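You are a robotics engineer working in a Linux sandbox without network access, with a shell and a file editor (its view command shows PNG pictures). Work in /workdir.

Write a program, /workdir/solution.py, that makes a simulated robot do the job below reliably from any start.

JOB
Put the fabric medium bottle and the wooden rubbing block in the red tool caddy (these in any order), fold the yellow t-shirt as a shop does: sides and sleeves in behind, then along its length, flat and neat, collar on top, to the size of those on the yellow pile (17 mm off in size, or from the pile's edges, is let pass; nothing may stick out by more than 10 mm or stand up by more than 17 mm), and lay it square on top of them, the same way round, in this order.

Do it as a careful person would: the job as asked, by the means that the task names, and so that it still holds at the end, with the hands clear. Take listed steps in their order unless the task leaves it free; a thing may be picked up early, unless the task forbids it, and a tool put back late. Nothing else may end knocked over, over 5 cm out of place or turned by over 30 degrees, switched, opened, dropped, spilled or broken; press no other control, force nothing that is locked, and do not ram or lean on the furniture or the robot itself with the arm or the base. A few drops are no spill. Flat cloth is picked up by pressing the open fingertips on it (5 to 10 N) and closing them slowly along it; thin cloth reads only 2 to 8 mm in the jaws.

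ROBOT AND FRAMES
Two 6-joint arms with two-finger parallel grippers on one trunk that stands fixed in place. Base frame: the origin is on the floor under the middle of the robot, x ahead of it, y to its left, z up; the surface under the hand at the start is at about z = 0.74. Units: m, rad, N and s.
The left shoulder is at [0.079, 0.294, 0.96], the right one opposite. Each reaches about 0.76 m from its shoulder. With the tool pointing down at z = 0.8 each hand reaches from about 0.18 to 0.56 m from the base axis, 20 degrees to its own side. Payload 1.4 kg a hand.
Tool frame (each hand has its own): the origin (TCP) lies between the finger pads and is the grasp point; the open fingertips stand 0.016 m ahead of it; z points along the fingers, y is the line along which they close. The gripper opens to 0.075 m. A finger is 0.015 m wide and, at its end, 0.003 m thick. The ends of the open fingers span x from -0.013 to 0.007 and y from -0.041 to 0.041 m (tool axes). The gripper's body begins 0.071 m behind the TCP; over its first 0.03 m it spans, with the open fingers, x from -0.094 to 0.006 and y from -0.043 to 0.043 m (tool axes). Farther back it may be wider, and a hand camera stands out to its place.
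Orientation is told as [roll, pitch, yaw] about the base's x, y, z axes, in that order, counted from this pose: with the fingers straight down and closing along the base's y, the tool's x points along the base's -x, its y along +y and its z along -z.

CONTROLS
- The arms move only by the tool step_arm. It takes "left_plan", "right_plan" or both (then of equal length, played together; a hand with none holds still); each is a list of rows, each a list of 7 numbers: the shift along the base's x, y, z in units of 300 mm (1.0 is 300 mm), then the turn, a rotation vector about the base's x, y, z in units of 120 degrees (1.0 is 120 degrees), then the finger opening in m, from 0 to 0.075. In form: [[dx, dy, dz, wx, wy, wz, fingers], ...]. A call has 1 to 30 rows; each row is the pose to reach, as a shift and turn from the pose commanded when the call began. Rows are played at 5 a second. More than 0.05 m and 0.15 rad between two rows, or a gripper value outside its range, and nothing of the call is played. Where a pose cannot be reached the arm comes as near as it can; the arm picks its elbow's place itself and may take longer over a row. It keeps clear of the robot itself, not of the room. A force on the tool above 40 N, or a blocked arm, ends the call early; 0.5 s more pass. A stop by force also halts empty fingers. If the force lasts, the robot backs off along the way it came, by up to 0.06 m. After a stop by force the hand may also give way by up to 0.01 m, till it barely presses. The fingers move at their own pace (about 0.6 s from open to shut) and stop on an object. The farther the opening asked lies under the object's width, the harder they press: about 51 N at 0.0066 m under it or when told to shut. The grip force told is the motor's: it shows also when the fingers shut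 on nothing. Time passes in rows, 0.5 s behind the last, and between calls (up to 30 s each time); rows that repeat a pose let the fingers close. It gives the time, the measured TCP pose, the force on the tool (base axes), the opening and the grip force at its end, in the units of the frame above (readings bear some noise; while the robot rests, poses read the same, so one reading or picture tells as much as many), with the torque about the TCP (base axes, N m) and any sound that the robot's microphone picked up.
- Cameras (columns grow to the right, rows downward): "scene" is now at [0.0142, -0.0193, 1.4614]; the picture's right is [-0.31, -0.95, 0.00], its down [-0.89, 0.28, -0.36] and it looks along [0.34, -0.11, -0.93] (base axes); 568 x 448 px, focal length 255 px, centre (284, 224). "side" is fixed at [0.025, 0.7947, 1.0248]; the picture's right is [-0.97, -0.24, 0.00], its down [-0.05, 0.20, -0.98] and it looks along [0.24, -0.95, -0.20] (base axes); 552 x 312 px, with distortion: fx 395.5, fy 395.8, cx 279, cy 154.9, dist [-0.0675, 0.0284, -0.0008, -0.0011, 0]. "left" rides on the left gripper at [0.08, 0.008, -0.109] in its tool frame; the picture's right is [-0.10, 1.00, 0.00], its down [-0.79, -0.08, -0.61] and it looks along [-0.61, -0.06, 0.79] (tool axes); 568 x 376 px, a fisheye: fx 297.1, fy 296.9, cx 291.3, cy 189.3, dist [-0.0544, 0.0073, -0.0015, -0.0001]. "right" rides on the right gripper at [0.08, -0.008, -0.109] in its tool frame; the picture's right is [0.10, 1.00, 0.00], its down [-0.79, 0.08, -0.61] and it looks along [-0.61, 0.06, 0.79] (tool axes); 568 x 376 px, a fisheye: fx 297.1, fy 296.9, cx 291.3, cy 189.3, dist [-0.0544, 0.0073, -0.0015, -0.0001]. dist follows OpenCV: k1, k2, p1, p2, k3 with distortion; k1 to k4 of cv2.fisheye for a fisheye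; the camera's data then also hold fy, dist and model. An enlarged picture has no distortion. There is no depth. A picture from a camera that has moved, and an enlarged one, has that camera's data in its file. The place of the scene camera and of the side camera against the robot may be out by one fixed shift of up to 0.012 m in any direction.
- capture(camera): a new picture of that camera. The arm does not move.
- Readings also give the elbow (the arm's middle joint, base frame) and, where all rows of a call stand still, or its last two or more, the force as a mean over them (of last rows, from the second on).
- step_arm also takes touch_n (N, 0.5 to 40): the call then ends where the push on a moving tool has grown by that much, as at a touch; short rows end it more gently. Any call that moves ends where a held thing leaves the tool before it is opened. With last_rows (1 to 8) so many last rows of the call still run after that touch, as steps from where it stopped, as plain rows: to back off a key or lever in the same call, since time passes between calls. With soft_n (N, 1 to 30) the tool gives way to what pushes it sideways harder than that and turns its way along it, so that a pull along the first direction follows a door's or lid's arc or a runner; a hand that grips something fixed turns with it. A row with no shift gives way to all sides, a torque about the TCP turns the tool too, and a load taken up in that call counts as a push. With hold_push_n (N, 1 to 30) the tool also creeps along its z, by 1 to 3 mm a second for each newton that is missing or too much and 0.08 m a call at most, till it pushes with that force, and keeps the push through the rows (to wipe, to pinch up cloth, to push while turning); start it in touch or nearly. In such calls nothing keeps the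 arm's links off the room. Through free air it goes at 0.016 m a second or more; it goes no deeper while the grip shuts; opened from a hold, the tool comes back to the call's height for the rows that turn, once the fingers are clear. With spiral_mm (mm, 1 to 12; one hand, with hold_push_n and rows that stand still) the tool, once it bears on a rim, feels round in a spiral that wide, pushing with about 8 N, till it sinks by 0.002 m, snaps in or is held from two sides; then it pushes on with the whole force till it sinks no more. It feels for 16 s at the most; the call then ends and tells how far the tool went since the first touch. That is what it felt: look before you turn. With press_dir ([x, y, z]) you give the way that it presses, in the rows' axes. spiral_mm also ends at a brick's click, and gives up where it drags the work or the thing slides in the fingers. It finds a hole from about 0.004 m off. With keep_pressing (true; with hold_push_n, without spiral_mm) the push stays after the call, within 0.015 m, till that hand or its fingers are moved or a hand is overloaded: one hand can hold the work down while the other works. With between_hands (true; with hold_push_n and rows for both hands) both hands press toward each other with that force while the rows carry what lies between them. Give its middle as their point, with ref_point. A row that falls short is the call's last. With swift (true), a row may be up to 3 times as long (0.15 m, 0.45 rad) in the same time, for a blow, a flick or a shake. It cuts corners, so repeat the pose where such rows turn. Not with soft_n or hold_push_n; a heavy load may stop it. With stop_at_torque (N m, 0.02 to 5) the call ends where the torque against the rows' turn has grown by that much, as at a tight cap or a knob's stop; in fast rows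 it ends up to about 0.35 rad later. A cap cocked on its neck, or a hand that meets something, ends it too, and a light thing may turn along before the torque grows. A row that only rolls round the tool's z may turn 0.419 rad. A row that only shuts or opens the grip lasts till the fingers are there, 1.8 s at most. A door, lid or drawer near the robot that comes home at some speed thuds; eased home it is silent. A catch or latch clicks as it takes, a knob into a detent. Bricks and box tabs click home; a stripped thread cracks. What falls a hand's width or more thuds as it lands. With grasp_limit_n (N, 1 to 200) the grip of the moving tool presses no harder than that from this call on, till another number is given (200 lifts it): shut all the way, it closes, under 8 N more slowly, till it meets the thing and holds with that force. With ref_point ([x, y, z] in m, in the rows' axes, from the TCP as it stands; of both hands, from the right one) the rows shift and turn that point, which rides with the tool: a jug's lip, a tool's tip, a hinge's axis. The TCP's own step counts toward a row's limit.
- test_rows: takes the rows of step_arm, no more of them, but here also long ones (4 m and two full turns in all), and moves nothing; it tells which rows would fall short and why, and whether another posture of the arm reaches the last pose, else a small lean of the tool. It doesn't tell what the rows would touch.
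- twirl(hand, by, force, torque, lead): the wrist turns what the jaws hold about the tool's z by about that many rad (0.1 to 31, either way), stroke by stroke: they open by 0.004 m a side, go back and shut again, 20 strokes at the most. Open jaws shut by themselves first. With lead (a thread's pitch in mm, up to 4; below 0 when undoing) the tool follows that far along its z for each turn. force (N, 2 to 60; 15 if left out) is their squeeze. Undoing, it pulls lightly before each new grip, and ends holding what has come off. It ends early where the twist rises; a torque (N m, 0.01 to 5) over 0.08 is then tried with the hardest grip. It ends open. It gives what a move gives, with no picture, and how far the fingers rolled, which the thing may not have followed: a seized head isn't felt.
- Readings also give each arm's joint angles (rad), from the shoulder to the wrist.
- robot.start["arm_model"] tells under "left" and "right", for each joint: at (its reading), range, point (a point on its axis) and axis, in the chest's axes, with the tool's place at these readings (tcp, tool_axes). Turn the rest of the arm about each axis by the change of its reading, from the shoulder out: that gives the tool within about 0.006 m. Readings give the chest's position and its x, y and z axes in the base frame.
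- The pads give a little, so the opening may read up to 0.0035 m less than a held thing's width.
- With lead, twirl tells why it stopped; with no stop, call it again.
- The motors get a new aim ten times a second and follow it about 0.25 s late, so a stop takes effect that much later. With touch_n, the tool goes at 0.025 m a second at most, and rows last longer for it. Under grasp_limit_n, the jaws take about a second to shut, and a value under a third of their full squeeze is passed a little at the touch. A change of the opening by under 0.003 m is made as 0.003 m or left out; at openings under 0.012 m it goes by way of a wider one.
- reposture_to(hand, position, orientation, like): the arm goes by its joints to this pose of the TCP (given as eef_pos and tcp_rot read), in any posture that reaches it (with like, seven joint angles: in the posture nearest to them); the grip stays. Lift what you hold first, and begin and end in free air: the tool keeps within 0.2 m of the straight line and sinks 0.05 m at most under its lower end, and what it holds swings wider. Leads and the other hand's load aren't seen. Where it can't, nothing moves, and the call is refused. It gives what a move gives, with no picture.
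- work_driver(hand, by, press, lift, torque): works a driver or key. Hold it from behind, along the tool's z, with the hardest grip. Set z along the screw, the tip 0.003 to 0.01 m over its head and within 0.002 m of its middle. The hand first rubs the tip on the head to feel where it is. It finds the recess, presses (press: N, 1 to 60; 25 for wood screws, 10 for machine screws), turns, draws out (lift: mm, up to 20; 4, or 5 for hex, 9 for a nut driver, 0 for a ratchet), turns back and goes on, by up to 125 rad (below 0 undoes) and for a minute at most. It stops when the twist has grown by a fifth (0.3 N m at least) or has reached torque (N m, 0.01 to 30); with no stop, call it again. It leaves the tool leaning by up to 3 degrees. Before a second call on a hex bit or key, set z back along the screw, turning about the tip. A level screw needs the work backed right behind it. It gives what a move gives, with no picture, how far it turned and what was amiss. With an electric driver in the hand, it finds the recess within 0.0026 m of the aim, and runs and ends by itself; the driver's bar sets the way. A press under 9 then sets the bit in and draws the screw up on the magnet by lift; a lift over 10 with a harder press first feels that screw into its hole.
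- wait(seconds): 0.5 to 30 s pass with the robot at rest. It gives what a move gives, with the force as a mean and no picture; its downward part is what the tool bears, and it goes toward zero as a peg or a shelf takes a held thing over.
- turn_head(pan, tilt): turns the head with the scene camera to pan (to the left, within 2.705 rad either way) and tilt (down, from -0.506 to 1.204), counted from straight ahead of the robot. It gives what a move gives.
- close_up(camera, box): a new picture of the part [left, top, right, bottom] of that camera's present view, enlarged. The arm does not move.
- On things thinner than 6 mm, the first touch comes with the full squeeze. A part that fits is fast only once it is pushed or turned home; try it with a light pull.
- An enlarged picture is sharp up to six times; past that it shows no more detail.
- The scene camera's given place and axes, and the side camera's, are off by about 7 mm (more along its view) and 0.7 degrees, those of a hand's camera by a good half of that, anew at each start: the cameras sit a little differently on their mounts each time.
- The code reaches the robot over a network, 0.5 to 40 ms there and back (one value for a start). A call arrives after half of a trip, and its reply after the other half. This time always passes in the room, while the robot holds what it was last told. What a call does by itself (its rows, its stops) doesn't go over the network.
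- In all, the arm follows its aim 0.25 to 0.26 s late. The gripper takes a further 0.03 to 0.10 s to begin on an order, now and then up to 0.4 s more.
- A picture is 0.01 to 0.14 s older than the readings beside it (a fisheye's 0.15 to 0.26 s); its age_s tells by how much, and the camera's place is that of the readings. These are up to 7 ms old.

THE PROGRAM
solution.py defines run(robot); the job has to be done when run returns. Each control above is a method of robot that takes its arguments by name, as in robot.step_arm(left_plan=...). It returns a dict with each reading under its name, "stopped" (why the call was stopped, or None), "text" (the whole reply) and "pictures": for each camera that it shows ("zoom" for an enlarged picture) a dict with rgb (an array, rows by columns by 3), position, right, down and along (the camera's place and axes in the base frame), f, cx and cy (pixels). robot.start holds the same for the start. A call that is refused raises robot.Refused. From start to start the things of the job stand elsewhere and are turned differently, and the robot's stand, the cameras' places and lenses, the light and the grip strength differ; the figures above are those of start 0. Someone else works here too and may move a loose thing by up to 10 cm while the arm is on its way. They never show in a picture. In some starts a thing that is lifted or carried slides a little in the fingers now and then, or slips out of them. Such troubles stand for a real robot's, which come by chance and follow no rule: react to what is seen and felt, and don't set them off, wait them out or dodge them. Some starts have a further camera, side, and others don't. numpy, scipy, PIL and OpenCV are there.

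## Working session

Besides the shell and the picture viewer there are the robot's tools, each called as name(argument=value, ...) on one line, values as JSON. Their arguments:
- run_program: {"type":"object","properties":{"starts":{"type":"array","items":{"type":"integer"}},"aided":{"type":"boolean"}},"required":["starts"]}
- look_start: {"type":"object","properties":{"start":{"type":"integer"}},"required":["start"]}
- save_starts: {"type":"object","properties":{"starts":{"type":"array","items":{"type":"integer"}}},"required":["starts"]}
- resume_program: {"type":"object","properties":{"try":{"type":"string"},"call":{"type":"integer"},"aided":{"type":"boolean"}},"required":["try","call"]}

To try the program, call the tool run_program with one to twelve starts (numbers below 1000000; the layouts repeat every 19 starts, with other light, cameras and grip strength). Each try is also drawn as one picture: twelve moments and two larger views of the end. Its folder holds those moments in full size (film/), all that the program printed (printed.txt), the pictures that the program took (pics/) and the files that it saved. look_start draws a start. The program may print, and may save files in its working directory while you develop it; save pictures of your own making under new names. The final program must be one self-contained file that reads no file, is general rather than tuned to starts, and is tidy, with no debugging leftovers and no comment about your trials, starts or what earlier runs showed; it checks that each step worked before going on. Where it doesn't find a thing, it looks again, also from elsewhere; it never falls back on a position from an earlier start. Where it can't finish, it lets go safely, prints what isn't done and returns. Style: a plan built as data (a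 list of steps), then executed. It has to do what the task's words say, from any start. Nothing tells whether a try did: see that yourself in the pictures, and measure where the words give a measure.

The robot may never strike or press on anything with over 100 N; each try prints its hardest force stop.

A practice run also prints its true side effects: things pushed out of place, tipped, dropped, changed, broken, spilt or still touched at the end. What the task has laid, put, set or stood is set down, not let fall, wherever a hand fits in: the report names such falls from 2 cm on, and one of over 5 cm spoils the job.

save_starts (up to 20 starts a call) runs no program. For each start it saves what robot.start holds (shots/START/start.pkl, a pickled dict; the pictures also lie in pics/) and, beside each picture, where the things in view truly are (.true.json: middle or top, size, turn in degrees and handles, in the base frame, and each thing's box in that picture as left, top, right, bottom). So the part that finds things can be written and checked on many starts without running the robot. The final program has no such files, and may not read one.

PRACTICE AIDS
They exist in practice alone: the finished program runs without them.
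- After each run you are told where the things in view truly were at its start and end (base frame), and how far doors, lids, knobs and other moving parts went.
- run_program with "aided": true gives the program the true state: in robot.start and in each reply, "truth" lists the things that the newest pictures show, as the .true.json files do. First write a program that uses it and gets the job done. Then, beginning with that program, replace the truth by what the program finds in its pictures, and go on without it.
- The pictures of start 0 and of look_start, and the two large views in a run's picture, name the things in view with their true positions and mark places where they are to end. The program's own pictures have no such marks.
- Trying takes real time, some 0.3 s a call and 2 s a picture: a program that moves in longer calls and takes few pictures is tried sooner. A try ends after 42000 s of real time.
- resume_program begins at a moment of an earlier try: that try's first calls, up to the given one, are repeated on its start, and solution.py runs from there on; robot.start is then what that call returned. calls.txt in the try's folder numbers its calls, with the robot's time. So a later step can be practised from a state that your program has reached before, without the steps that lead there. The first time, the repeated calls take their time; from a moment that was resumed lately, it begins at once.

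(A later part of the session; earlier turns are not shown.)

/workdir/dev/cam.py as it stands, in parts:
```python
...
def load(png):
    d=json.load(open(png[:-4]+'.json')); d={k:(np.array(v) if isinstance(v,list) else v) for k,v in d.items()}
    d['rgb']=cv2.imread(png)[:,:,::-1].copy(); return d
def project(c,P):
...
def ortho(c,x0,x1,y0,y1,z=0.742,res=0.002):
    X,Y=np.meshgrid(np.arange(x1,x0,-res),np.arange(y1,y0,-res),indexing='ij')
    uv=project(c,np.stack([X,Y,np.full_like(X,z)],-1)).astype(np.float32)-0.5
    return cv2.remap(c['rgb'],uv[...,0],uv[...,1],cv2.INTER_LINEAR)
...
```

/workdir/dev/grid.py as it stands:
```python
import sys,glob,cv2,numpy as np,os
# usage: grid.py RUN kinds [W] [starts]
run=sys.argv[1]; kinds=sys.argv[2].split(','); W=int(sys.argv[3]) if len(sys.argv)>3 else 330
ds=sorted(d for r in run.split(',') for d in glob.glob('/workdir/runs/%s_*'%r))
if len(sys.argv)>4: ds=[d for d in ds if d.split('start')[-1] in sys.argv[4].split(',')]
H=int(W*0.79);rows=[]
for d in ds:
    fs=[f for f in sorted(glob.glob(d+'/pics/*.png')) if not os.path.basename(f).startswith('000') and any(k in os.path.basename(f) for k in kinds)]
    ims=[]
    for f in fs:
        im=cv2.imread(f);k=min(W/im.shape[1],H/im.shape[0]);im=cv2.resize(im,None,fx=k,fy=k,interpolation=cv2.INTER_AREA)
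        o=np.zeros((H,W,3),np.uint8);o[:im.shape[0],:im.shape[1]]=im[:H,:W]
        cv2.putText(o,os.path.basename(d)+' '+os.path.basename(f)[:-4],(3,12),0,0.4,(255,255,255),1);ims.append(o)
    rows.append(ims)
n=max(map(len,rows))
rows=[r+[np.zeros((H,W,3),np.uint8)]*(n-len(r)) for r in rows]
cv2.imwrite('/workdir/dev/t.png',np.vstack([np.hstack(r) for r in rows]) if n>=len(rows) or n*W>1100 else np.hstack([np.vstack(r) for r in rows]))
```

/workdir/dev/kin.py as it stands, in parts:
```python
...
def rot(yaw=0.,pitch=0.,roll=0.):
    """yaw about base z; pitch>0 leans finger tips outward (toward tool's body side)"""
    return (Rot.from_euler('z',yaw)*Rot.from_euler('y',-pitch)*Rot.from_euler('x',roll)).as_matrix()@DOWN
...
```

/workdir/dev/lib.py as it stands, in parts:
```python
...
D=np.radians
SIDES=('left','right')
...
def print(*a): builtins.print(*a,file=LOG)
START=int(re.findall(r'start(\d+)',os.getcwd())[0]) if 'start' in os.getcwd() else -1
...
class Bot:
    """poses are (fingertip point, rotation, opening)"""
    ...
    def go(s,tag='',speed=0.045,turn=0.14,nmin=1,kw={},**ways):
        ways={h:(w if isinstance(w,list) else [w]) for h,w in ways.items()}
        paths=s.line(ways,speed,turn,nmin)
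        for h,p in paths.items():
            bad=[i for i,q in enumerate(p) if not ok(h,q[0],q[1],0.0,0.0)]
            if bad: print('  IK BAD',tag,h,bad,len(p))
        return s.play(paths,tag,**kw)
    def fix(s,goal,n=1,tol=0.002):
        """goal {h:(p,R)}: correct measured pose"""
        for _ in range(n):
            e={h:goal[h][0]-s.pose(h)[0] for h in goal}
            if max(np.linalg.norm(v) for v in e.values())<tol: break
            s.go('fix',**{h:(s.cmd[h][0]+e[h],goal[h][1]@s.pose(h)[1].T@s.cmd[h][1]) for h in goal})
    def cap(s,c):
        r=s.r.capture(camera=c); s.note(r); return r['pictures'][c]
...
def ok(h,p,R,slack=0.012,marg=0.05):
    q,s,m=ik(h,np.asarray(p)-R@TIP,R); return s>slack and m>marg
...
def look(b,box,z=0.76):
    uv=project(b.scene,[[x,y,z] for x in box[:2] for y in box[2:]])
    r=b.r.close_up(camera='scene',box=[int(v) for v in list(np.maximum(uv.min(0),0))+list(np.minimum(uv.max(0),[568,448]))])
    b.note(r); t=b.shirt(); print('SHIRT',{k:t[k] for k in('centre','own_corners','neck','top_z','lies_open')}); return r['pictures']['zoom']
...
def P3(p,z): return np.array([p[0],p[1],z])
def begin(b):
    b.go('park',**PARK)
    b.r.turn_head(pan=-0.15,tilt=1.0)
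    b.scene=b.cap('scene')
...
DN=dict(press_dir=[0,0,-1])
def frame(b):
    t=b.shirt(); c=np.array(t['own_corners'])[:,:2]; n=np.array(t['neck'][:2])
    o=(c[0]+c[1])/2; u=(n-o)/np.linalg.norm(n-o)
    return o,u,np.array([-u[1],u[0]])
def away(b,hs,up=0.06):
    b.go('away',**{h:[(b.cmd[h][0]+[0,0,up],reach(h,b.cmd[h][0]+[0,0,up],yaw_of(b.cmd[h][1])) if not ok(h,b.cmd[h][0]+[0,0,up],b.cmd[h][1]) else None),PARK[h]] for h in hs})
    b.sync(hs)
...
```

```bash
cd /workdir && cat > solution.py <<'E'
import sys; sys.path.insert(0,'/workdir/dev')
from lib import *
from lib import print
EXP={1:(0.03,6),6:(0.045,6),10:(0.06,6),20:(0.045,11),25:(0.045,3),3:(0.06,11)}
def run(robot):
    b=Bot(robot); w,push=EXP[START]
    begin(b)
    o,u,v=frame(b)
    Ls=[(0.018,0.12),(0.035,-0.03),(0.018,0.045),(0.035,0.09)]
    Rs=[(0.40,0.094),(0.40,-0.094),(0.385,-0.02),(0.37,0.05)]
    for k,(l,r) in enumerate(zip(Ls,Rs)):
        A=o+l[0]*u+l[1]*v; B=o+r[0]*u+r[1]*v
        pl=[t for t in sorted(range(-35,30),key=lambda t:abs(t+(25 if A[0]<0.235 else 0))) if ok('left',P3(A,0.742),rot(0,D(t)))][0]
        pr=[t for t in range(20,60) if ok('right',P3(B,0.742),rot(0,D(t))) and ok('right',P3(B,0.78),rot(0,D(t)))][0]
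        goal=dict(left=(A,rot(0,D(pl))),right=(B,rot(0,D(pr))))
        b.go('hover',**{h:[(P3(p,0.83 if k==0 else 0.785),R if k or h=='left' else rot(0,D(pr+8)),w),(P3(p,0.757),R,w)] for h,(p,R) in goal.items()})
        b.fix({h:(P3(p,0.753),R) for h,(p,R) in goal.items()},2)
        m0={h:np.array(b.last[h+'_moment']) for h in SIDES}
        b.cap('left'); b.cap('right')
        b.go('press',nmin=7,kw=dict(hold_push_n=push,**DN),left=(None,),right=(None,))
        m1={h:np.array(b.last[h+'_moment']) for h in SIDES}
        b.go('close',kw=dict(hold_push_n=push,**DN),left=(None,None,0.0),right=(None,None,0.0))
        ww={h:b.last[h+'_width'] for h in SIDES}
        b.cap('left'); b.cap('right')
        print('RES',w,push,k,l,pl,ww['left'],m0['left'][0],m1['left'][0],'|',r,pr,ww['right'],m0['right'][0],m1['right'][0])
        b.go('open',kw=dict(hold_push_n=3,**DN),left=(None,None,w),right=(None,None,w))
        b.go('up',**{h:(b.cmd[h][0]+[0,0,0.04],) for h in SIDES})
    away(b,SIDES,0.02); look(b,[0.15,0.75,-0.5,0.15])
E
```

```text
(no output)
```

run_program(starts=[1,6,10,20,25,3], aided=true)

```text
start 1: the program crashed; ended at 18 s after 14 calls; force stops 0; side effects: none; picture: runs/011_start1/film.png
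truly, at the start (base frame, m): fabric medium bottle middle [0.267, 0.031, 0.79], turned -107.0 degrees; tool caddy top [0.398, 0.195, 0.744], turned -90.0 degrees; wooden rubbing block middle [0.437, 0.059, 0.757], turned -46.0 degrees; yellow t-shirt middle [0.474, -0.19, 0.742], its own corners (two of the hem, then the upper outer ends) [[0.243, -0.023, 0.742], [0.243, -0.356, 0.742], [0.589, -0.442, 0.743], [0.589, 0.062, 0.743]], the middle of its top edge [0.677, -0.19, 0.742], 100% lying open; red tool caddy middle [0.398, 0.195, 0.76], turned -90.0 degrees
truly, at the end (base frame, m): fabric medium bottle middle [0.267, 0.031, 0.79], turned -107.0 degrees; wooden rubbing block middle [0.437, 0.059, 0.757], turned -46.0 degrees; yellow t-shirt middle [0.48, -0.181, 0.742], its own corners (two of the hem, then the upper outer ends) [[0.25, -0.019, 0.742], [0.25, -0.343, 0.742], [0.595, -0.427, 0.741], [0.591, 0.061, 0.741]], the middle of its top edge [0.683, -0.178, 0.742], 100% lying open; red tool caddy middle [0.398, 0.195, 0.76], turned -90.0 degrees
Traceback (most recent call last):
  File "solution.py", line 13, in run
    pl=[t for t in sorted(range(-35,30),key=lambda t:abs(t+(25 if A[0]<0.235 else 0))) if ok('left',P3(A,0.742),rot(0,D(t)))][0]
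       ~~~~~~~~~~~~~~~~~~~~~~~~~~~~~~~~~~~~~~~~~~~~~~~~~~~~~~~~~~~~~~~~~~~~~~~~~~~~~~~~~~~~~~~~~~~~~~~~~~~~~~~~~~~~~~~~~~~~~~^^^
IndexError: list index out of range

start 6: the program ran to its end; ended at 54 s after 48 calls; force stops 0; side effects: none; picture: runs/011_start6/film.png
truly, at the start (base frame, m): fabric medium bottle middle [0.325, 0.129, 0.79], turned -53.0 degrees; tool caddy top [0.398, 0.245, 0.744], turned -90.0 degrees; wooden rubbing block middle [0.465, 0.129, 0.757], turned -59.0 degrees; yellow t-shirt middle [0.474, -0.14, 0.742], its own corners (two of the hem, then the upper outer ends) [[0.243, 0.027, 0.742], [0.243, -0.306, 0.742], [0.589, -0.392, 0.743], [0.589, 0.113, 0.743]], the middle of its top edge [0.677, -0.14, 0.742], 100% lying open; red tool caddy middle [0.398, 0.245, 0.76], turned -90.0 degrees
truly, at the end (base frame, m): fabric medium bottle middle [0.325, 0.129, 0.79], turned -53.0 degrees; tool caddy top [0.398, 0.245, 0.744], turned -90.0 degrees; wooden rubbing block middle [0.465, 0.129, 0.757], turned -59.0 degrees; yellow t-shirt middle [0.486, -0.137, 0.744], its own corners (two of the hem, then the upper outer ends) [[0.249, -0.008, 0.743], [0.264, -0.284, 0.742], [0.616, -0.358, 0.741], [0.583, 0.092, 0.741]], the middle of its top edge [0.687, -0.133, 0.742], 90% lying open; red tool caddy middle [0.398, 0.245, 0.76], turned -90.0 degrees

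start 10: the program crashed; ended at 18 s after 14 calls; force stops 0; side effects: none; picture: runs/011_start10/film.png
truly, at the start (base frame, m): fabric medium bottle middle [0.328, 0.014, 0.79], turned -85.0 degrees; tool caddy top [0.398, 0.195, 0.744], turned -90.0 degrees; wooden rubbing block middle [0.43, 0.013, 0.757], turned -71.0 degrees; yellow t-shirt middle [0.474, -0.19, 0.742], its own corners (two of the hem, then the upper outer ends) [[0.243, -0.023, 0.742], [0.243, -0.356, 0.742], [0.589, -0.442, 0.743], [0.589, 0.062, 0.743]], the middle of its top edge [0.677, -0.19, 0.742], 100% lying open; red tool caddy middle [0.398, 0.195, 0.76], turned -90.0 degrees; folded yellow t-shirt middle [0.368, -0.542, 0.771], turned -95.0 degrees; folded yellow t-shirt middle [0.378, -0.544, 0.75], turned -98.0 degrees
truly, at the end (base frame, m): fabric medium bottle middle [0.328, 0.014, 0.79], turned -85.0 degrees; wooden rubbing block middle [0.43, 0.013, 0.757], turned -71.0 degrees; yellow t-shirt middle [0.473, -0.178, 0.743], its own corners (two of the hem, then the upper outer ends) [[0.241, -0.034, 0.742], [0.242, -0.335, 0.742], [0.588, -0.42, 0.742], [0.589, 0.055, 0.742]], the middle of its top edge [0.673, -0.172, 0.742], 96% lying open; red tool caddy middle [0.398, 0.195, 0.76], turned -90.0 degrees
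Traceback (most recent call last):
  File "solution.py", line 13, in run
    pl=[t for t in sorted(range(-35,30),key=lambda t:abs(t+(25 if A[0]<0.235 else 0))) if ok('left',P3(A,0.742),rot(0,D(t)))][0]
       ~~~~~~~~~~~~~~~~~~~~~~~~~~~~~~~~~~~~~~~~~~~~~~~~~~~~~~~~~~~~~~~~~~~~~~~~~~~~~~~~~~~~~~~~~~~~~~~~~~~~~~~~~~~~~~~~~~~~~~^^^
IndexError: list index out of range

start 20: the program crashed; ended at 19 s after 14 calls; force stops 0; side effects: none; picture: runs/011_start20/film.png
truly, at the start (base frame, m): fabric medium bottle middle [0.267, 0.031, 0.79], turned -107.0 degrees; tool caddy top [0.398, 0.195, 0.744], turned -90.0 degrees; wooden rubbing block middle [0.437, 0.059, 0.757], turned -46.0 degrees; yellow t-shirt middle [0.474, -0.19, 0.742], its own corners (two of the hem, then the upper outer ends) [[0.243, -0.023, 0.742], [0.243, -0.356, 0.742], [0.589, -0.442, 0.743], [0.589, 0.062, 0.743]], the middle of its top edge [0.677, -0.19, 0.742], 100% lying open; red tool caddy middle [0.398, 0.195, 0.76], turned -90.0 degrees
truly, at the end (base frame, m): fabric medium bottle middle [0.267, 0.031, 0.79], turned -107.0 degrees; wooden rubbing block middle [0.437, 0.059, 0.757], turned -46.0 degrees; yellow t-shirt middle [0.484, -0.177, 0.743], its own corners (two of the hem, then the upper outer ends) [[0.248, -0.029, 0.742], [0.255, -0.337, 0.742], [0.6, -0.421, 0.741], [0.585, 0.061, 0.741]], the middle of its top edge [0.688, -0.172, 0.742], 99% lying open; red tool caddy middle [0.398, 0.195, 0.76], turned -90.0 degrees
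Traceback (most recent call last):
  File "solution.py", line 13, in run
    pl=[t for t in sorted(range(-35,30),key=lambda t:abs(t+(25 if A[0]<0.235 else 0))) if ok('left',P3(A,0.742),rot(0,D(t)))][0]
       ~~~~~~~~~~~~~~~~~~~~~~~~~~~~~~~~~~~~~~~~~~~~~~~~~~~~~~~~~~~~~~~~~~~~~~~~~~~~~~~~~~~~~~~~~~~~~~~~~~~~~~~~~~~~~~~~~~~~~~^^^
IndexError: list index out of range

start 25: the program ran to its end; ended at 59 s after 49 calls; force stops 0; side effects: none; picture: runs/011_start25/film.png
truly, at the start (base frame, m): fabric medium bottle middle [0.325, 0.129, 0.79], turned -53.0 degrees; tool caddy top [0.398, 0.245, 0.744], turned -90.0 degrees; wooden rubbing block middle [0.465, 0.129, 0.757], turned -59.0 degrees; yellow t-shirt middle [0.474, -0.14, 0.742], its own corners (two of the hem, then the upper outer ends) [[0.243, 0.027, 0.742], [0.243, -0.306, 0.742], [0.589, -0.392, 0.743], [0.589, 0.113, 0.743]], the middle of its top edge [0.677, -0.14, 0.742], 100% lying open; red tool caddy middle [0.398, 0.245, 0.76], turned -90.0 degrees
truly, at the end (base frame, m): fabric medium bottle middle [0.325, 0.129, 0.79], turned -53.0 degrees; tool caddy top [0.398, 0.245, 0.744], turned -90.0 degrees; wooden rubbing block middle [0.465, 0.129, 0.757], turned -59.0 degrees; yellow t-shirt middle [0.485, -0.15, 0.745], its own corners (two of the hem, then the upper outer ends) [[0.268, 0.003, 0.753], [0.257, -0.295, 0.742], [0.61, -0.357, 0.742], [0.617, 0.055, 0.742]], the middle of its top edge [0.677, -0.174, 0.756], 87% lying open; red tool caddy middle [0.398, 0.245, 0.76], turned -90.0 degrees

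start 3: the program crashed; ended at 23 s after 14 calls; force stops 0; side effects: none; picture: runs/011_start3/film.png
truly, at the start (base frame, m): fabric medium bottle middle [0.197, 0.044, 0.79], turned -120.0 degrees; tool caddy top [0.348, 0.195, 0.744], turned -90.0 degrees; wooden rubbing block middle [0.294, 0.024, 0.757], turned -115.0 degrees; yellow t-shirt middle [0.424, -0.19, 0.742], its own corners (two of the hem, then the upper outer ends) [[0.193, -0.023, 0.742], [0.193, -0.356, 0.742], [0.539, -0.442, 0.743], [0.539, 0.062, 0.743]], the middle of its top edge [0.627, -0.19, 0.742], 100% lying open; red tool caddy middle [0.348, 0.195, 0.76], turned -90.0 degrees; folded yellow t-shirt middle [0.321, -0.572, 0.771], turned -76.0 degrees; folded yellow t-shirt middle [0.331, -0.559, 0.75], turned -78.0 degrees
truly, at the end (base frame, m): fabric medium bottle middle [0.197, 0.044, 0.79], turned -120.0 degrees; tool caddy top [0.348, 0.195, 0.744], turned -90.0 degrees; wooden rubbing block middle [0.293, 0.03, 0.757], turned -108.0 degrees; yellow t-shirt middle [0.425, -0.174, 0.743], its own corners (two of the hem, then the upper outer ends) [[0.191, -0.03, 0.745], [0.196, -0.33, 0.742], [0.54, -0.416, 0.741], [0.53, 0.063, 0.741]], the middle of its top edge [0.628, -0.167, 0.742], 98% lying open; red tool caddy middle [0.348, 0.195, 0.76], turned -90.0 degrees
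Traceback (most recent call last):
  File "solution.py", line 13, in run
    pl=[t for t in sorted(range(-35,30),key=lambda t:abs(t+(25 if A[0]<0.235 else 0))) if ok('left',P3(A,0.742),rot(0,D(t)))][0]
       ~~~~~~~~~~~~~~~~~~~~~~~~~~~~~~~~~~~~~~~~~~~~~~~~~~~~~~~~~~~~~~~~~~~~~~~~~~~~~~~~~~~~~~~~~~~~~~~~~~~~~~~~~~~~~~~~~~~~~~^^^
IndexError: list index out of range
```

```bash
cd /workdir && grep -h RES runs/011*/log.txt; grep -h -E "^    \[|BAD" runs/011*/log.txt | cut -c1-200 | sort | uniq -c; grep -h -E "^(press|close)" runs/011_start6/log.txt | cut -c1-150; python3 dev/grid.py 011 zoom 280
```

```text
RES 0.03 6 0 (0.018, 0.12) 0 0.0017 -0.02 0.0 | (0.4, 0.094) 33 0.0029 -0.07 -0.05
RES 0.06 6 0 (0.018, 0.12) 0 0.0036 0.03 -0.14 | (0.4, 0.094) 33 0.0042 0.22 0.22
RES 0.045 11 0 (0.018, 0.12) 0 0.0031 0.08 -0.15 | (0.4, 0.094) 33 0.0037 -0.01 -0.15
RES 0.045 3 0 (0.018, 0.12) 0 0.0033 -0.01 0.06 | (0.4, 0.094) 38 0.0024 0.07 0.04
RES 0.045 3 1 (0.035, -0.03) 7 0.003 0.2 -0.08 | (0.4, -0.094) 25 0.0027 0.0 0.11
RES 0.045 3 2 (0.018, 0.045) 0 0.003 -0.05 0.02 | (0.385, -0.02) 25 0.0039 0.02 0.1
RES 0.045 3 3 (0.035, 0.09) 0 0.003 0.03 0.08 | (0.37, 0.05) 27 0.0033 -0.01 0.09
RES 0.06 11 0 (0.018, 0.12) -25 0.0019 0.04 0.57 | (0.4, 0.094) 22 0.0041 -0.08 -0.29
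RES 0.045 6 0 (0.018, 0.12) 0 0.0032 -0.01 -0.04 | (0.4, 0.094) 38 0.0045 0.06 0.1
RES 0.045 6 1 (0.035, -0.03) 7 0.003 0.24 -0.11 | (0.4, -0.094) 25 0.0027 0.08 0.18
RES 0.045 6 2 (0.018, 0.045) 0 0.004 -0.08 -0.12 | (0.385, -0.02) 25 0.005 0.01 0.04
RES 0.045 6 3 (0.035, 0.09) 0 0.0043 0.03 -0.05 | (0.37, 0.05) 27 0.0035 0.02 0.11
      1     ['left hand out of reach, approached as far as the arm can: row 1 (row 1: the arm would meet the other arm; short by 0.015 m and 0.0 rad)', 'the right upper arm leant on something, up to 13 N']
      1     ['left hand out of reach, approached as far as the arm can: row 1 (row 1: the arm would meet the other arm; short by 0.021 m and 0.0 rad)', 'the right upper arm leant on something, up to 10 N']
      1     ['left hand out of reach, approached as far as the arm can: row 5 (row 5: the arm would meet the other arm; short by 0.014 m and 0.017 rad)', 'right hand out of reach, approached as far as the arm
      1     ['left hand out of reach, approached as far as the arm can: row 5 (row 5: the arm would meet the other arm; short by 0.018 m and 0.017 rad)', 'right hand out of reach, approached as far as the arm
      1     ['the left forearm leant on something, up to 11 N']
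      1     ['the left forearm leant on something, up to 12 N']
      1     ['the left forearm leant on something, up to 15 N']
      1     ['the left forearm leant on something, up to 23 N']
      1     ['the left forearm leant on something, up to 6 N']
      2     ['the left forearm leant on something, up to 8 N']
      1     ['the right upper arm leant on something, up to 10 N']
      1     ['the right upper arm leant on something, up to 6 N']
      1     ['the right upper arm leant on something, up to 9 N']
      1   IK BAD close left [0] 1
      4   IK BAD fix left [0] 1
      1   IK BAD open left [0] 1
      2   IK BAD press left [0, 1, 2, 3, 4, 5, 6] 7
      2   IK BAD up left [0] 1
press t=10.7 rt=88 l p=[ 0.2612 -0.0218  0.7435] e=[-2  1 -8] re=[-0.   0.5 -0.5] F=[1.5, -1.7, 11.6] w=0.045 g=0.0
press t=10.7 rt=88 r p=[ 0.6471 -0.044   0.7551] e=[10  2  9] re=[ 0.6 -2.9  0. ] F=[-8.1, -4.2, 9.5] w=0.045 g=0.1
close t=16.2 rt=265 l p=[ 0.2609 -0.0235  0.7438] e=[-2 -1  6] re=[-0.4  0.6 -0.4] F=[2.8, -1.9, 9.7] w=0.0032 g=60.0
close t=16.2 rt=265 r p=[ 0.6489 -0.04    0.7543] e=[12  6  5] re=[ 1.6 -3.1  0.2] F=[1.1, 2.8, 10.0] w=0.0045 g=10.3
press t=22.9 rt=404 l p=[ 0.274  -0.1792  0.7459] e=[-9 19 -7] re=[ 0.5  3.1 -0.8] F=[-1.9, 12.4, 7.1] w=0.0455 g=0.4
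press t=22.9 rt=404 r p=[ 0.6411 -0.233   0.7486] e=[ 0  6 -9] re=[-0.2 -0.8 -0.5] F=[2.1, -1.0, 9.6] w=0.0442 g=0.0
close t=24.6 rt=443 l p=[ 0.2762 -0.1823  0.7457] e=[-6 16  6] re=[ 0.   2.6 -1.1] F=[-2.2, 12.4, 9.0] w=0.003 g=59.8
close t=24.6 rt=443 r p=[ 0.6456 -0.2297  0.749 ] e=[4 9 6] re=[ 0.3 -1.9 -0.2] F=[-10.6, -2.1, 8.9] w=0.0027 g=60.1
press t=31.4 rt=567 l p=[ 0.2596 -0.0923  0.7448] e=[ -3  14 -20] re=[-0.3  1.  -0.4] F=[-1.2, 4.7, 10.1] w=0.045 g=0.1
press t=31.4 rt=567 r p=[ 0.6301 -0.1595  0.7499] e=[-1 10 -3] re=[ 0.2 -0.7 -0.2] F=[-12.2, -3.3, 7.7] w=0.0455 g=0.1
close t=36.9 rt=683 l p=[ 0.2601 -0.0965  0.7445] e=[-2  9  6] re=[-1.2  1.2  0. ] F=[-3.2, 4.6, 8.2] w=0.004 g=21.0
close t=36.9 rt=683 r p=[ 0.6351 -0.1577  0.7497] e=[ 4 12  6] re=[ 0.7 -1.8 -0.1] F=[5.1, 1.6, 9.0] w=0.005 g=7.9
press t=42.5 rt=779 l p=[ 0.2781 -0.0506  0.7435] e=[-2 14 -6] re=[0.2 0.8 0.2] F=[-1.4, 2.2, 11.2] w=0.0445 g=0.0
press t=42.5 rt=779 r p=[ 0.6162 -0.0884  0.7504] e=[-1 10 -4] re=[ 0.4 -0.7  0.8] F=[-9.5, -4.0, 9.9] w=0.0447 g=0.1
close t=48.0 rt=907 l p=[ 0.2779 -0.0531  0.7438] e=[-2 12  6] re=[-0.5  1.   0.2] F=[3.2, -3.8, 8.4] w=0.0043 g=14.1
close t=48.0 rt=907 r p=[ 0.6202 -0.0856  0.7508] e=[ 3 13  6] re=[ 1.2 -1.7  0.7] F=[1.5, 2.9, 8.6] w=0.0035 g=26.9
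```

View /workdir/dev/t.png

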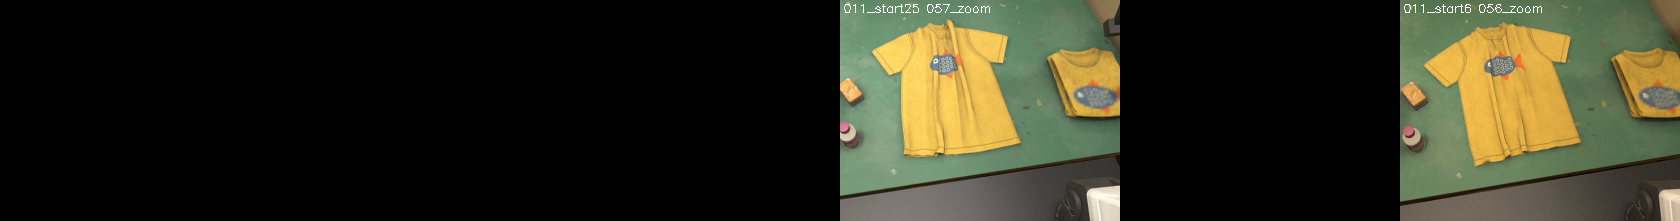

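```bash
cd /workdir && for s in 6 3; do echo == $s; grep -E -B2 "^    \[" runs/011_start$s/log.txt | cut -c1-135 | grep -v '^--' | awk '/^    /{print; next}{print $1,$4,$5,$6,$7,$8,$9}'; done | head -60; grep -E "^(press|close|hover)" runs/011_start3/log.txt | cut -c1-150
```

```text
== 6
hover l p=[ 0.2732 -0.1453 0.7826] e=[-5
hover r p=[ 0.6475 -0.2282 0.7813] e=[
    ['left hand out of reach, approached as far as the arm can: row 5 (row 5: the arm would meet the other arm; short by 0.014 m and 0.
fix l p=[ 0.2781 -0.1649 0.7555] e=[-5
fix r p=[ 0.6399 -0.2351 0.7516] e=[
    ['the left forearm leant on something, up to 15 N']
fix l p=[ 0.2769 -0.1756 0.751 ]
fix r p=[ 0.6401 -0.2335 0.7505] e=[-1
    ['the left forearm leant on something, up to 8 N']
open l p=[ 0.2762 -0.1822 0.7461] e=[-6
open r p=[ 0.646 -0.2312 0.7496] e=[5
    ['the left forearm leant on something, up to 23 N']
up l p=[ 0.2769 -0.174 0.7579] e=[
up r p=[ 0.6429 -0.2308 0.7803] e=[
    ['left hand out of reach, approached as far as the arm can: row 1 (row 1: the arm would meet the other arm; short by 0.015 m and 0.
hover l p=[ 0.2575 -0.0775 0.7461] e=[
hover r p=[ 0.625 -0.1499 0.7573] e=[-3
    ['the left forearm leant on something, up to 6 N']
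== 3
hover t=7.5 rt=13 l p=[ 0.2067 -0.0652  0.761 ] e=[-4  4  4] re=[ 0.9  0.1 -0.5] F=[0.6, 0.3, 2.3] w=0.06 g=0.0
hover t=7.5 rt=13 r p=[ 0.5988 -0.0944  0.7646] e=[6 2 8] re=[-0.3 -1.7  0.4] F=[-8.4, -2.4, 0.9] w=0.06 g=0.0
press t=10.9 rt=78 l p=[ 0.2115 -0.07    0.7475] e=[-2  2 -3] re=[ 0.7  0.1 -0.2] F=[-0.3, -0.8, 13.4] w=0.0598 g=0.1
press t=10.9 rt=78 r p=[ 0.589  -0.0984  0.7403] e=[-1 -2 -7] re=[-0.5  0.2  0. ] F=[-10.8, -2.3, 14.4] w=0.06 g=0.1
close t=16.4 rt=255 l p=[ 0.2055 -0.074   0.7453] e=[-8 -2  4] re=[-0.8  2.9  1.1] F=[1.2, 2.1, 13.8] w=0.0019 g=40.3
close t=16.4 rt=255 r p=[ 0.5936 -0.1001  0.7396] e=[ 3 -4  5] re=[-1.1 -1.  -0.2] F=[1.7, 0.1, 12.7] w=0.0041 g=15.8
```

View /workdir/runs/011_start6/film.png

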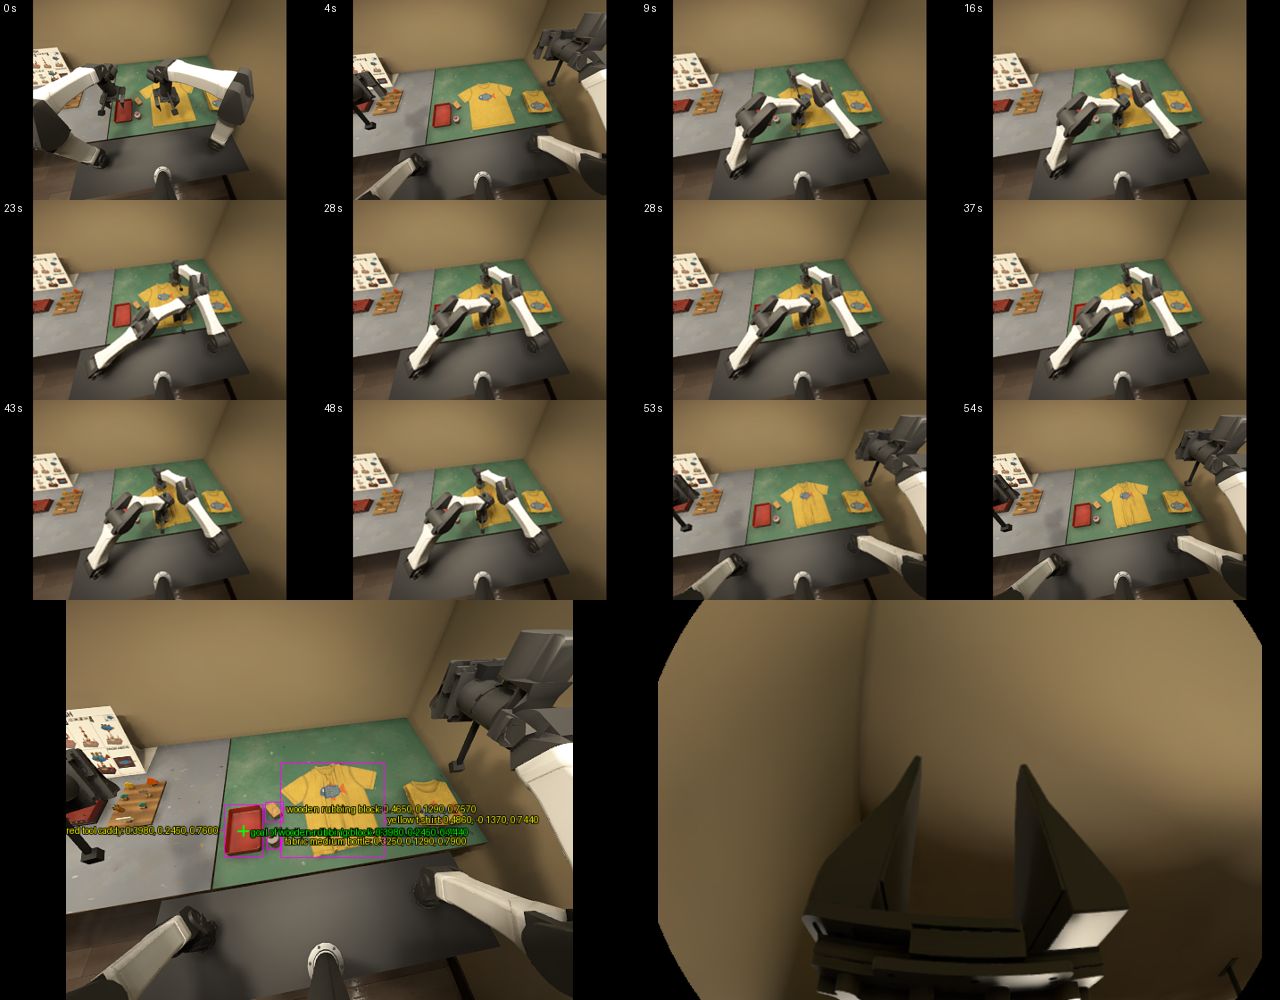

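```bash
cd /workdir
ls runs/011_start6/pics | head -30 | tr '\n' ' '; python3 - <<'E'
import cv2,numpy as np,glob
ims=[]
for s in(6,3):
    fs=sorted(f for f in glob.glob(f'/workdir/runs/011_start{s}/pics/*.png') if ('left' in f or 'right' in f) and '000_' not in f)[:4]
    ims.append(np.hstack([cv2.resize(cv2.imread(f),None,fx=.75,fy=.75) for f in fs]))
cv2.imwrite('/workdir/dev/t.png',np.vstack(ims))
E
```

```text
000_left.json 000_left.png 000_right.json 000_right.png 000_scene.json 000_scene.png 000_side.json 000_side.png 003_scene.json 003_scene.png 008_left.json 008_left.png 009_right.json 009_right.png 013_left.json 013_left.png 014_right.json 014_right.png 020_left.json 020_left.png 021_right.json 021_right.png 025_left.json 025_left.png 026_right.json 026_right.png 033_left.json 033_left.png 034_right.json 034_right.png 
```

View /workdir/dev/t.png

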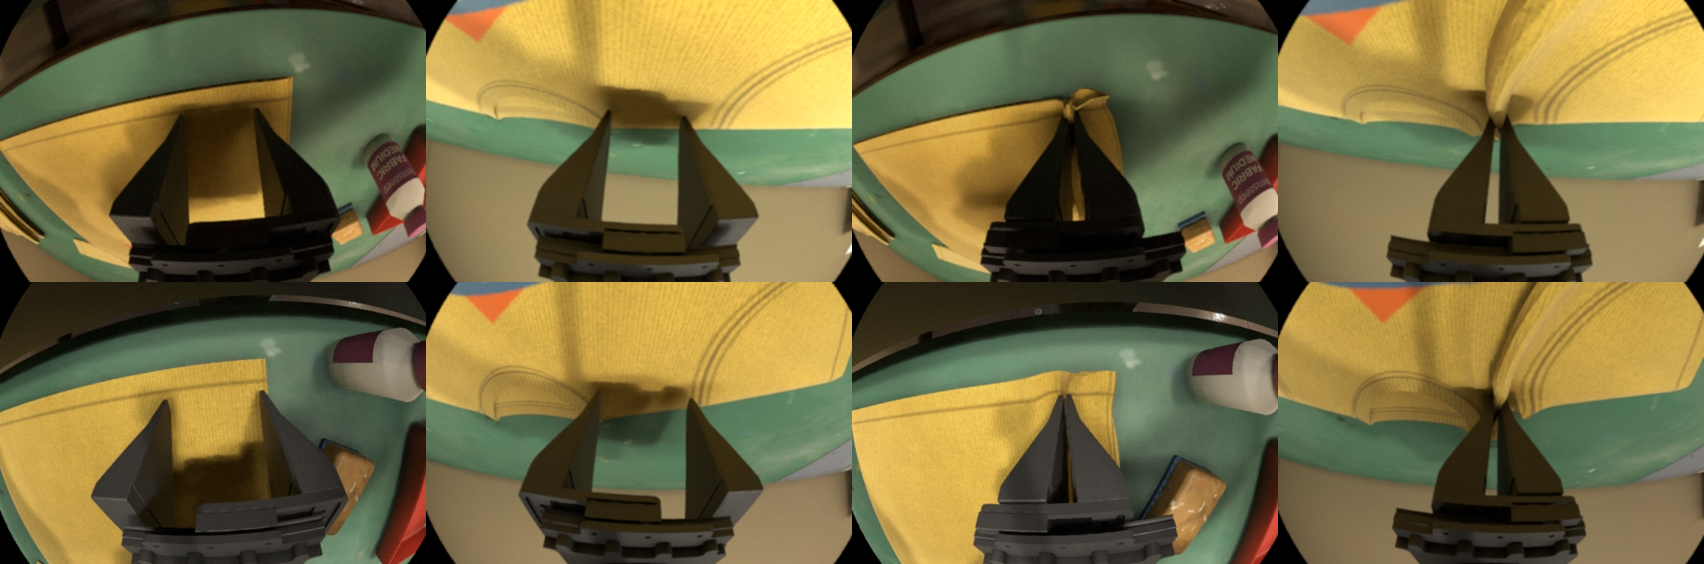

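```bash
cd /workdir && ls runs/005_start0/pics | tr '\n' ' '; cat runs/005_start0/pics/*zoom.json | head -c 700; echo; python3 - <<'E'
import sys; sys.path.insert(0,'/workdir/dev')
from cam import *
import glob
ims=[];feat=[]
for s in range(10):
    f=sorted(glob.glob(f'/workdir/runs/005_start{s}/pics/*scene.png'))[-1]
    c=load(f); o=ortho(c,0.1,0.88,-0.86,0.44,0.742,0.004)
    ims.append(o[:,:,::-1])
    g=o.astype(np.float32)+4
    a=np.log(g[...,0]/g[...,1]); b=np.log(g[...,1]/g[...,2])
    feat.append(np.clip(np.stack([128+b*150,128+0*a,128+a*300],-1),0,255).astype(np.uint8))
cv2.imwrite('/workdir/dev/t.png',np.vstack([np.hstack(ims[:5]),np.hstack(ims[5:]),np.hstack(feat[:5]),np.hstack(feat[5:])]))
E
```

```text
000_left.json 000_left.png 000_right.json 000_right.png 000_scene.json 000_scene.png 000_side.json 000_side.png 003_scene.json 003_scene.png 004_zoom.json 004_zoom.png 005_zoom.json 005_zoom.png 006_zoom.json 006_zoom.png {"position": [0.0345, 0.0001, 1.4758], "right": [0.0013, -1.0, 0.0], "down": [-0.8418, -0.0011, -0.5397], "along": [0.5397, 0.0007, -0.8418], "f": 594.3, "cx": 151.3, "cy": 151.8, "age_s": 0.016}{"position": [0.0345, 0.0001, 1.4758], "right": [0.0013, -1.0, 0.0], "down": [-0.8418, -0.0011, -0.5397], "along": [0.5397, 0.0007, -0.8418], "f": 824.0, "cx": -313.0, "cy": 90.1, "age_s": 0.042}{"position": [0.0345, 0.0001, 1.4758], "right": [0.0014, -1.0, 0.0], "down": [-0.8418, -0.0011, -0.5397], "along": [0.5397, 0.0007, -0.8418], "f": 937.5, "cx": 559.4, "cy": 25.7, "age_s": 0.026}
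```

View /workdir/dev/t.png

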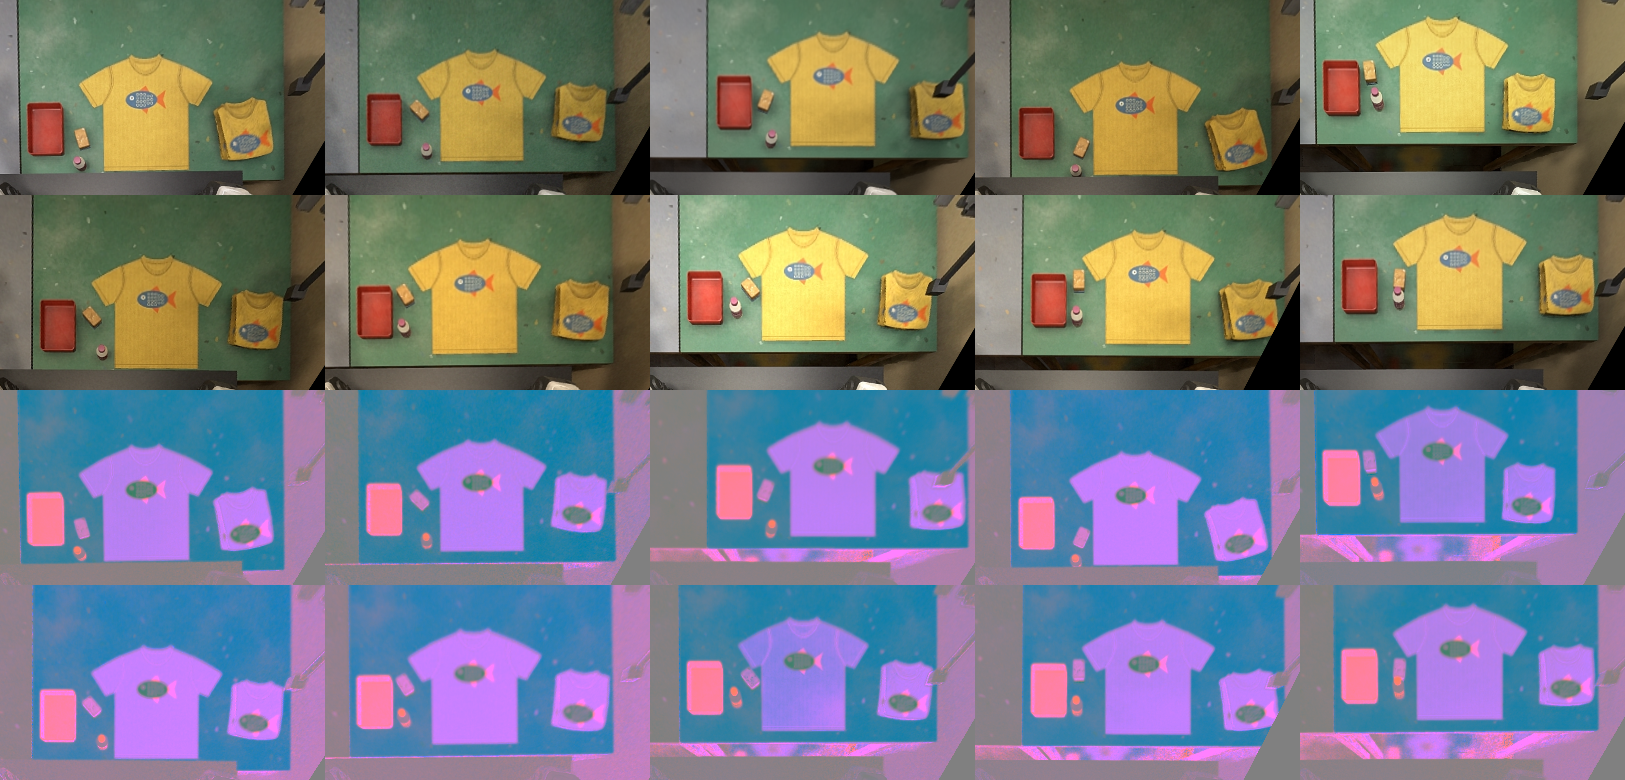

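```bash
cd /workdir && cat > dev/an1.py <<'E'
import sys; sys.path.insert(0,'/workdir/dev')
from cam import *
import glob
np.set_printoptions(precision=2,suppress=True,linewidth=200)
def truth(s):
    T={}
    for f in glob.glob(f'/workdir/shots/{s%19}/pics/*.true.json'):
        for t in json.load(open(f))['things']: T[t['name']]=t
    return T
if __name__=='__main__':
  for s in range(10):
    c=load(f'/workdir/runs/005_start{s}/pics/003_scene.png'); T=truth(s)
    g=cv2.GaussianBlur(c['rgb'].astype(np.float32),(0,0),0.8)+4
    F=np.stack([np.log(g[...,0]/g[...,1]),np.log(g[...,1]/g[...,2]),g.max(-1)/100],-1)
    def at(p,r=1):
        u,v=project(c,p).astype(int); return np.median(F[v-r:v+r+1,u-r:u+r+1].reshape(-1,3),0)
    x0=T['yellow t-shirt']['own_corners'][0][0]; yc=T['yellow t-shirt']['centre'][1]
    tb=at([x0+.55,yc,.74],8)
    print(s,'tab',tb,'shirt',at([x0+.1,yc,.74],8),'cad',at([x0+.155,yc+.385,.745],4),'blk',at(np.array(T['wooden rubbing block']['centre'])+[0,0,.017],2),'wall',at([x0+.3,yc-.565,.85],3),'plat',at([0.1,0,.893],4))
E
python3 dev/an1.py; python3 - <<'E'
import cv2,numpy as np
ims=[cv2.imread(f'/workdir/runs/005_start{s}/pics/006_zoom.png') for s in(0,3,7,9,2,4)]
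cv2.imwrite('/workdir/dev/t.png',np.vstack([np.hstack(ims[:3]),np.hstack(ims[3:])]))
E
```

```text
0 tab [-0.3   0.24  1.29] shirt [0.19 0.77 2.29] cad [0.88 0.17 1.99] blk [0.23 0.39 2.21] wall [0.14 0.32 0.97] plat [0.04 0.01 1.2 ]
1 tab [-0.32  0.25  1.07] shirt [0.19 0.8  1.97] cad [0.88 0.19 1.71] blk [0.25 0.49 1.83] wall [0.11 0.13 0.29] plat [0.01 0.04 1.02]
2 tab [-0.32  0.24  1.2 ] shirt [0.21 0.8  2.  ] cad [0.87 0.19 1.95] blk [0.25 0.45 2.09] wall [0.15 0.31 1.27] plat [0.03 0.03 1.12]
3 tab [-0.27  0.33  1.05] shirt [0.24 0.89 2.03] cad [0.87 0.25 1.73] blk [0.27 0.49 1.99] wall [0.09 0.17 0.33] plat [0.07 0.1  1.05]
4 tab [-0.34  0.27  1.5 ] shirt [0.1  0.69 2.46] cad [0.88 0.25 2.16] blk [0.19 0.47 2.31] wall [0.1  0.35 1.49] plat [0.   0.07 1.24]
5 tab [-0.26  0.35  0.98] shirt [0.25 0.92 1.88] cad [0.92 0.28 1.65] blk [0.29 0.57 1.76] wall [0.21 0.43 0.93] plat [0.09 0.13 0.97]
6 tab [-0.25  0.34  1.24] shirt [0.25 0.9  2.37] cad [0.93 0.3  1.99] blk [0.29 0.54 2.26] wall [0.21 0.42 1.26] plat [0.09 0.13 1.2 ]
7 tab [-0.31  0.26  1.63] shirt [0.11 0.77 2.58] cad [0.87 0.22 2.49] blk [0.15 0.45 2.55] wall [0.12 0.28 0.51] plat [0.03 0.05 1.49]
8 tab [-0.29  0.31  1.37] shirt [0.21 0.85 2.44] cad [0.88 0.26 2.26] blk [0.26 0.54 2.41] wall [0.18 0.39 1.14] plat [0.05 0.1  1.37]
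9 tab [-0.31  0.25  1.33] shirt [0.18 0.75 2.38] cad [0.92 0.21 2.13] blk [0.24 0.46 2.29] wall [0.16 0.33 1.33] plat [0.03 0.04 1.18]
```

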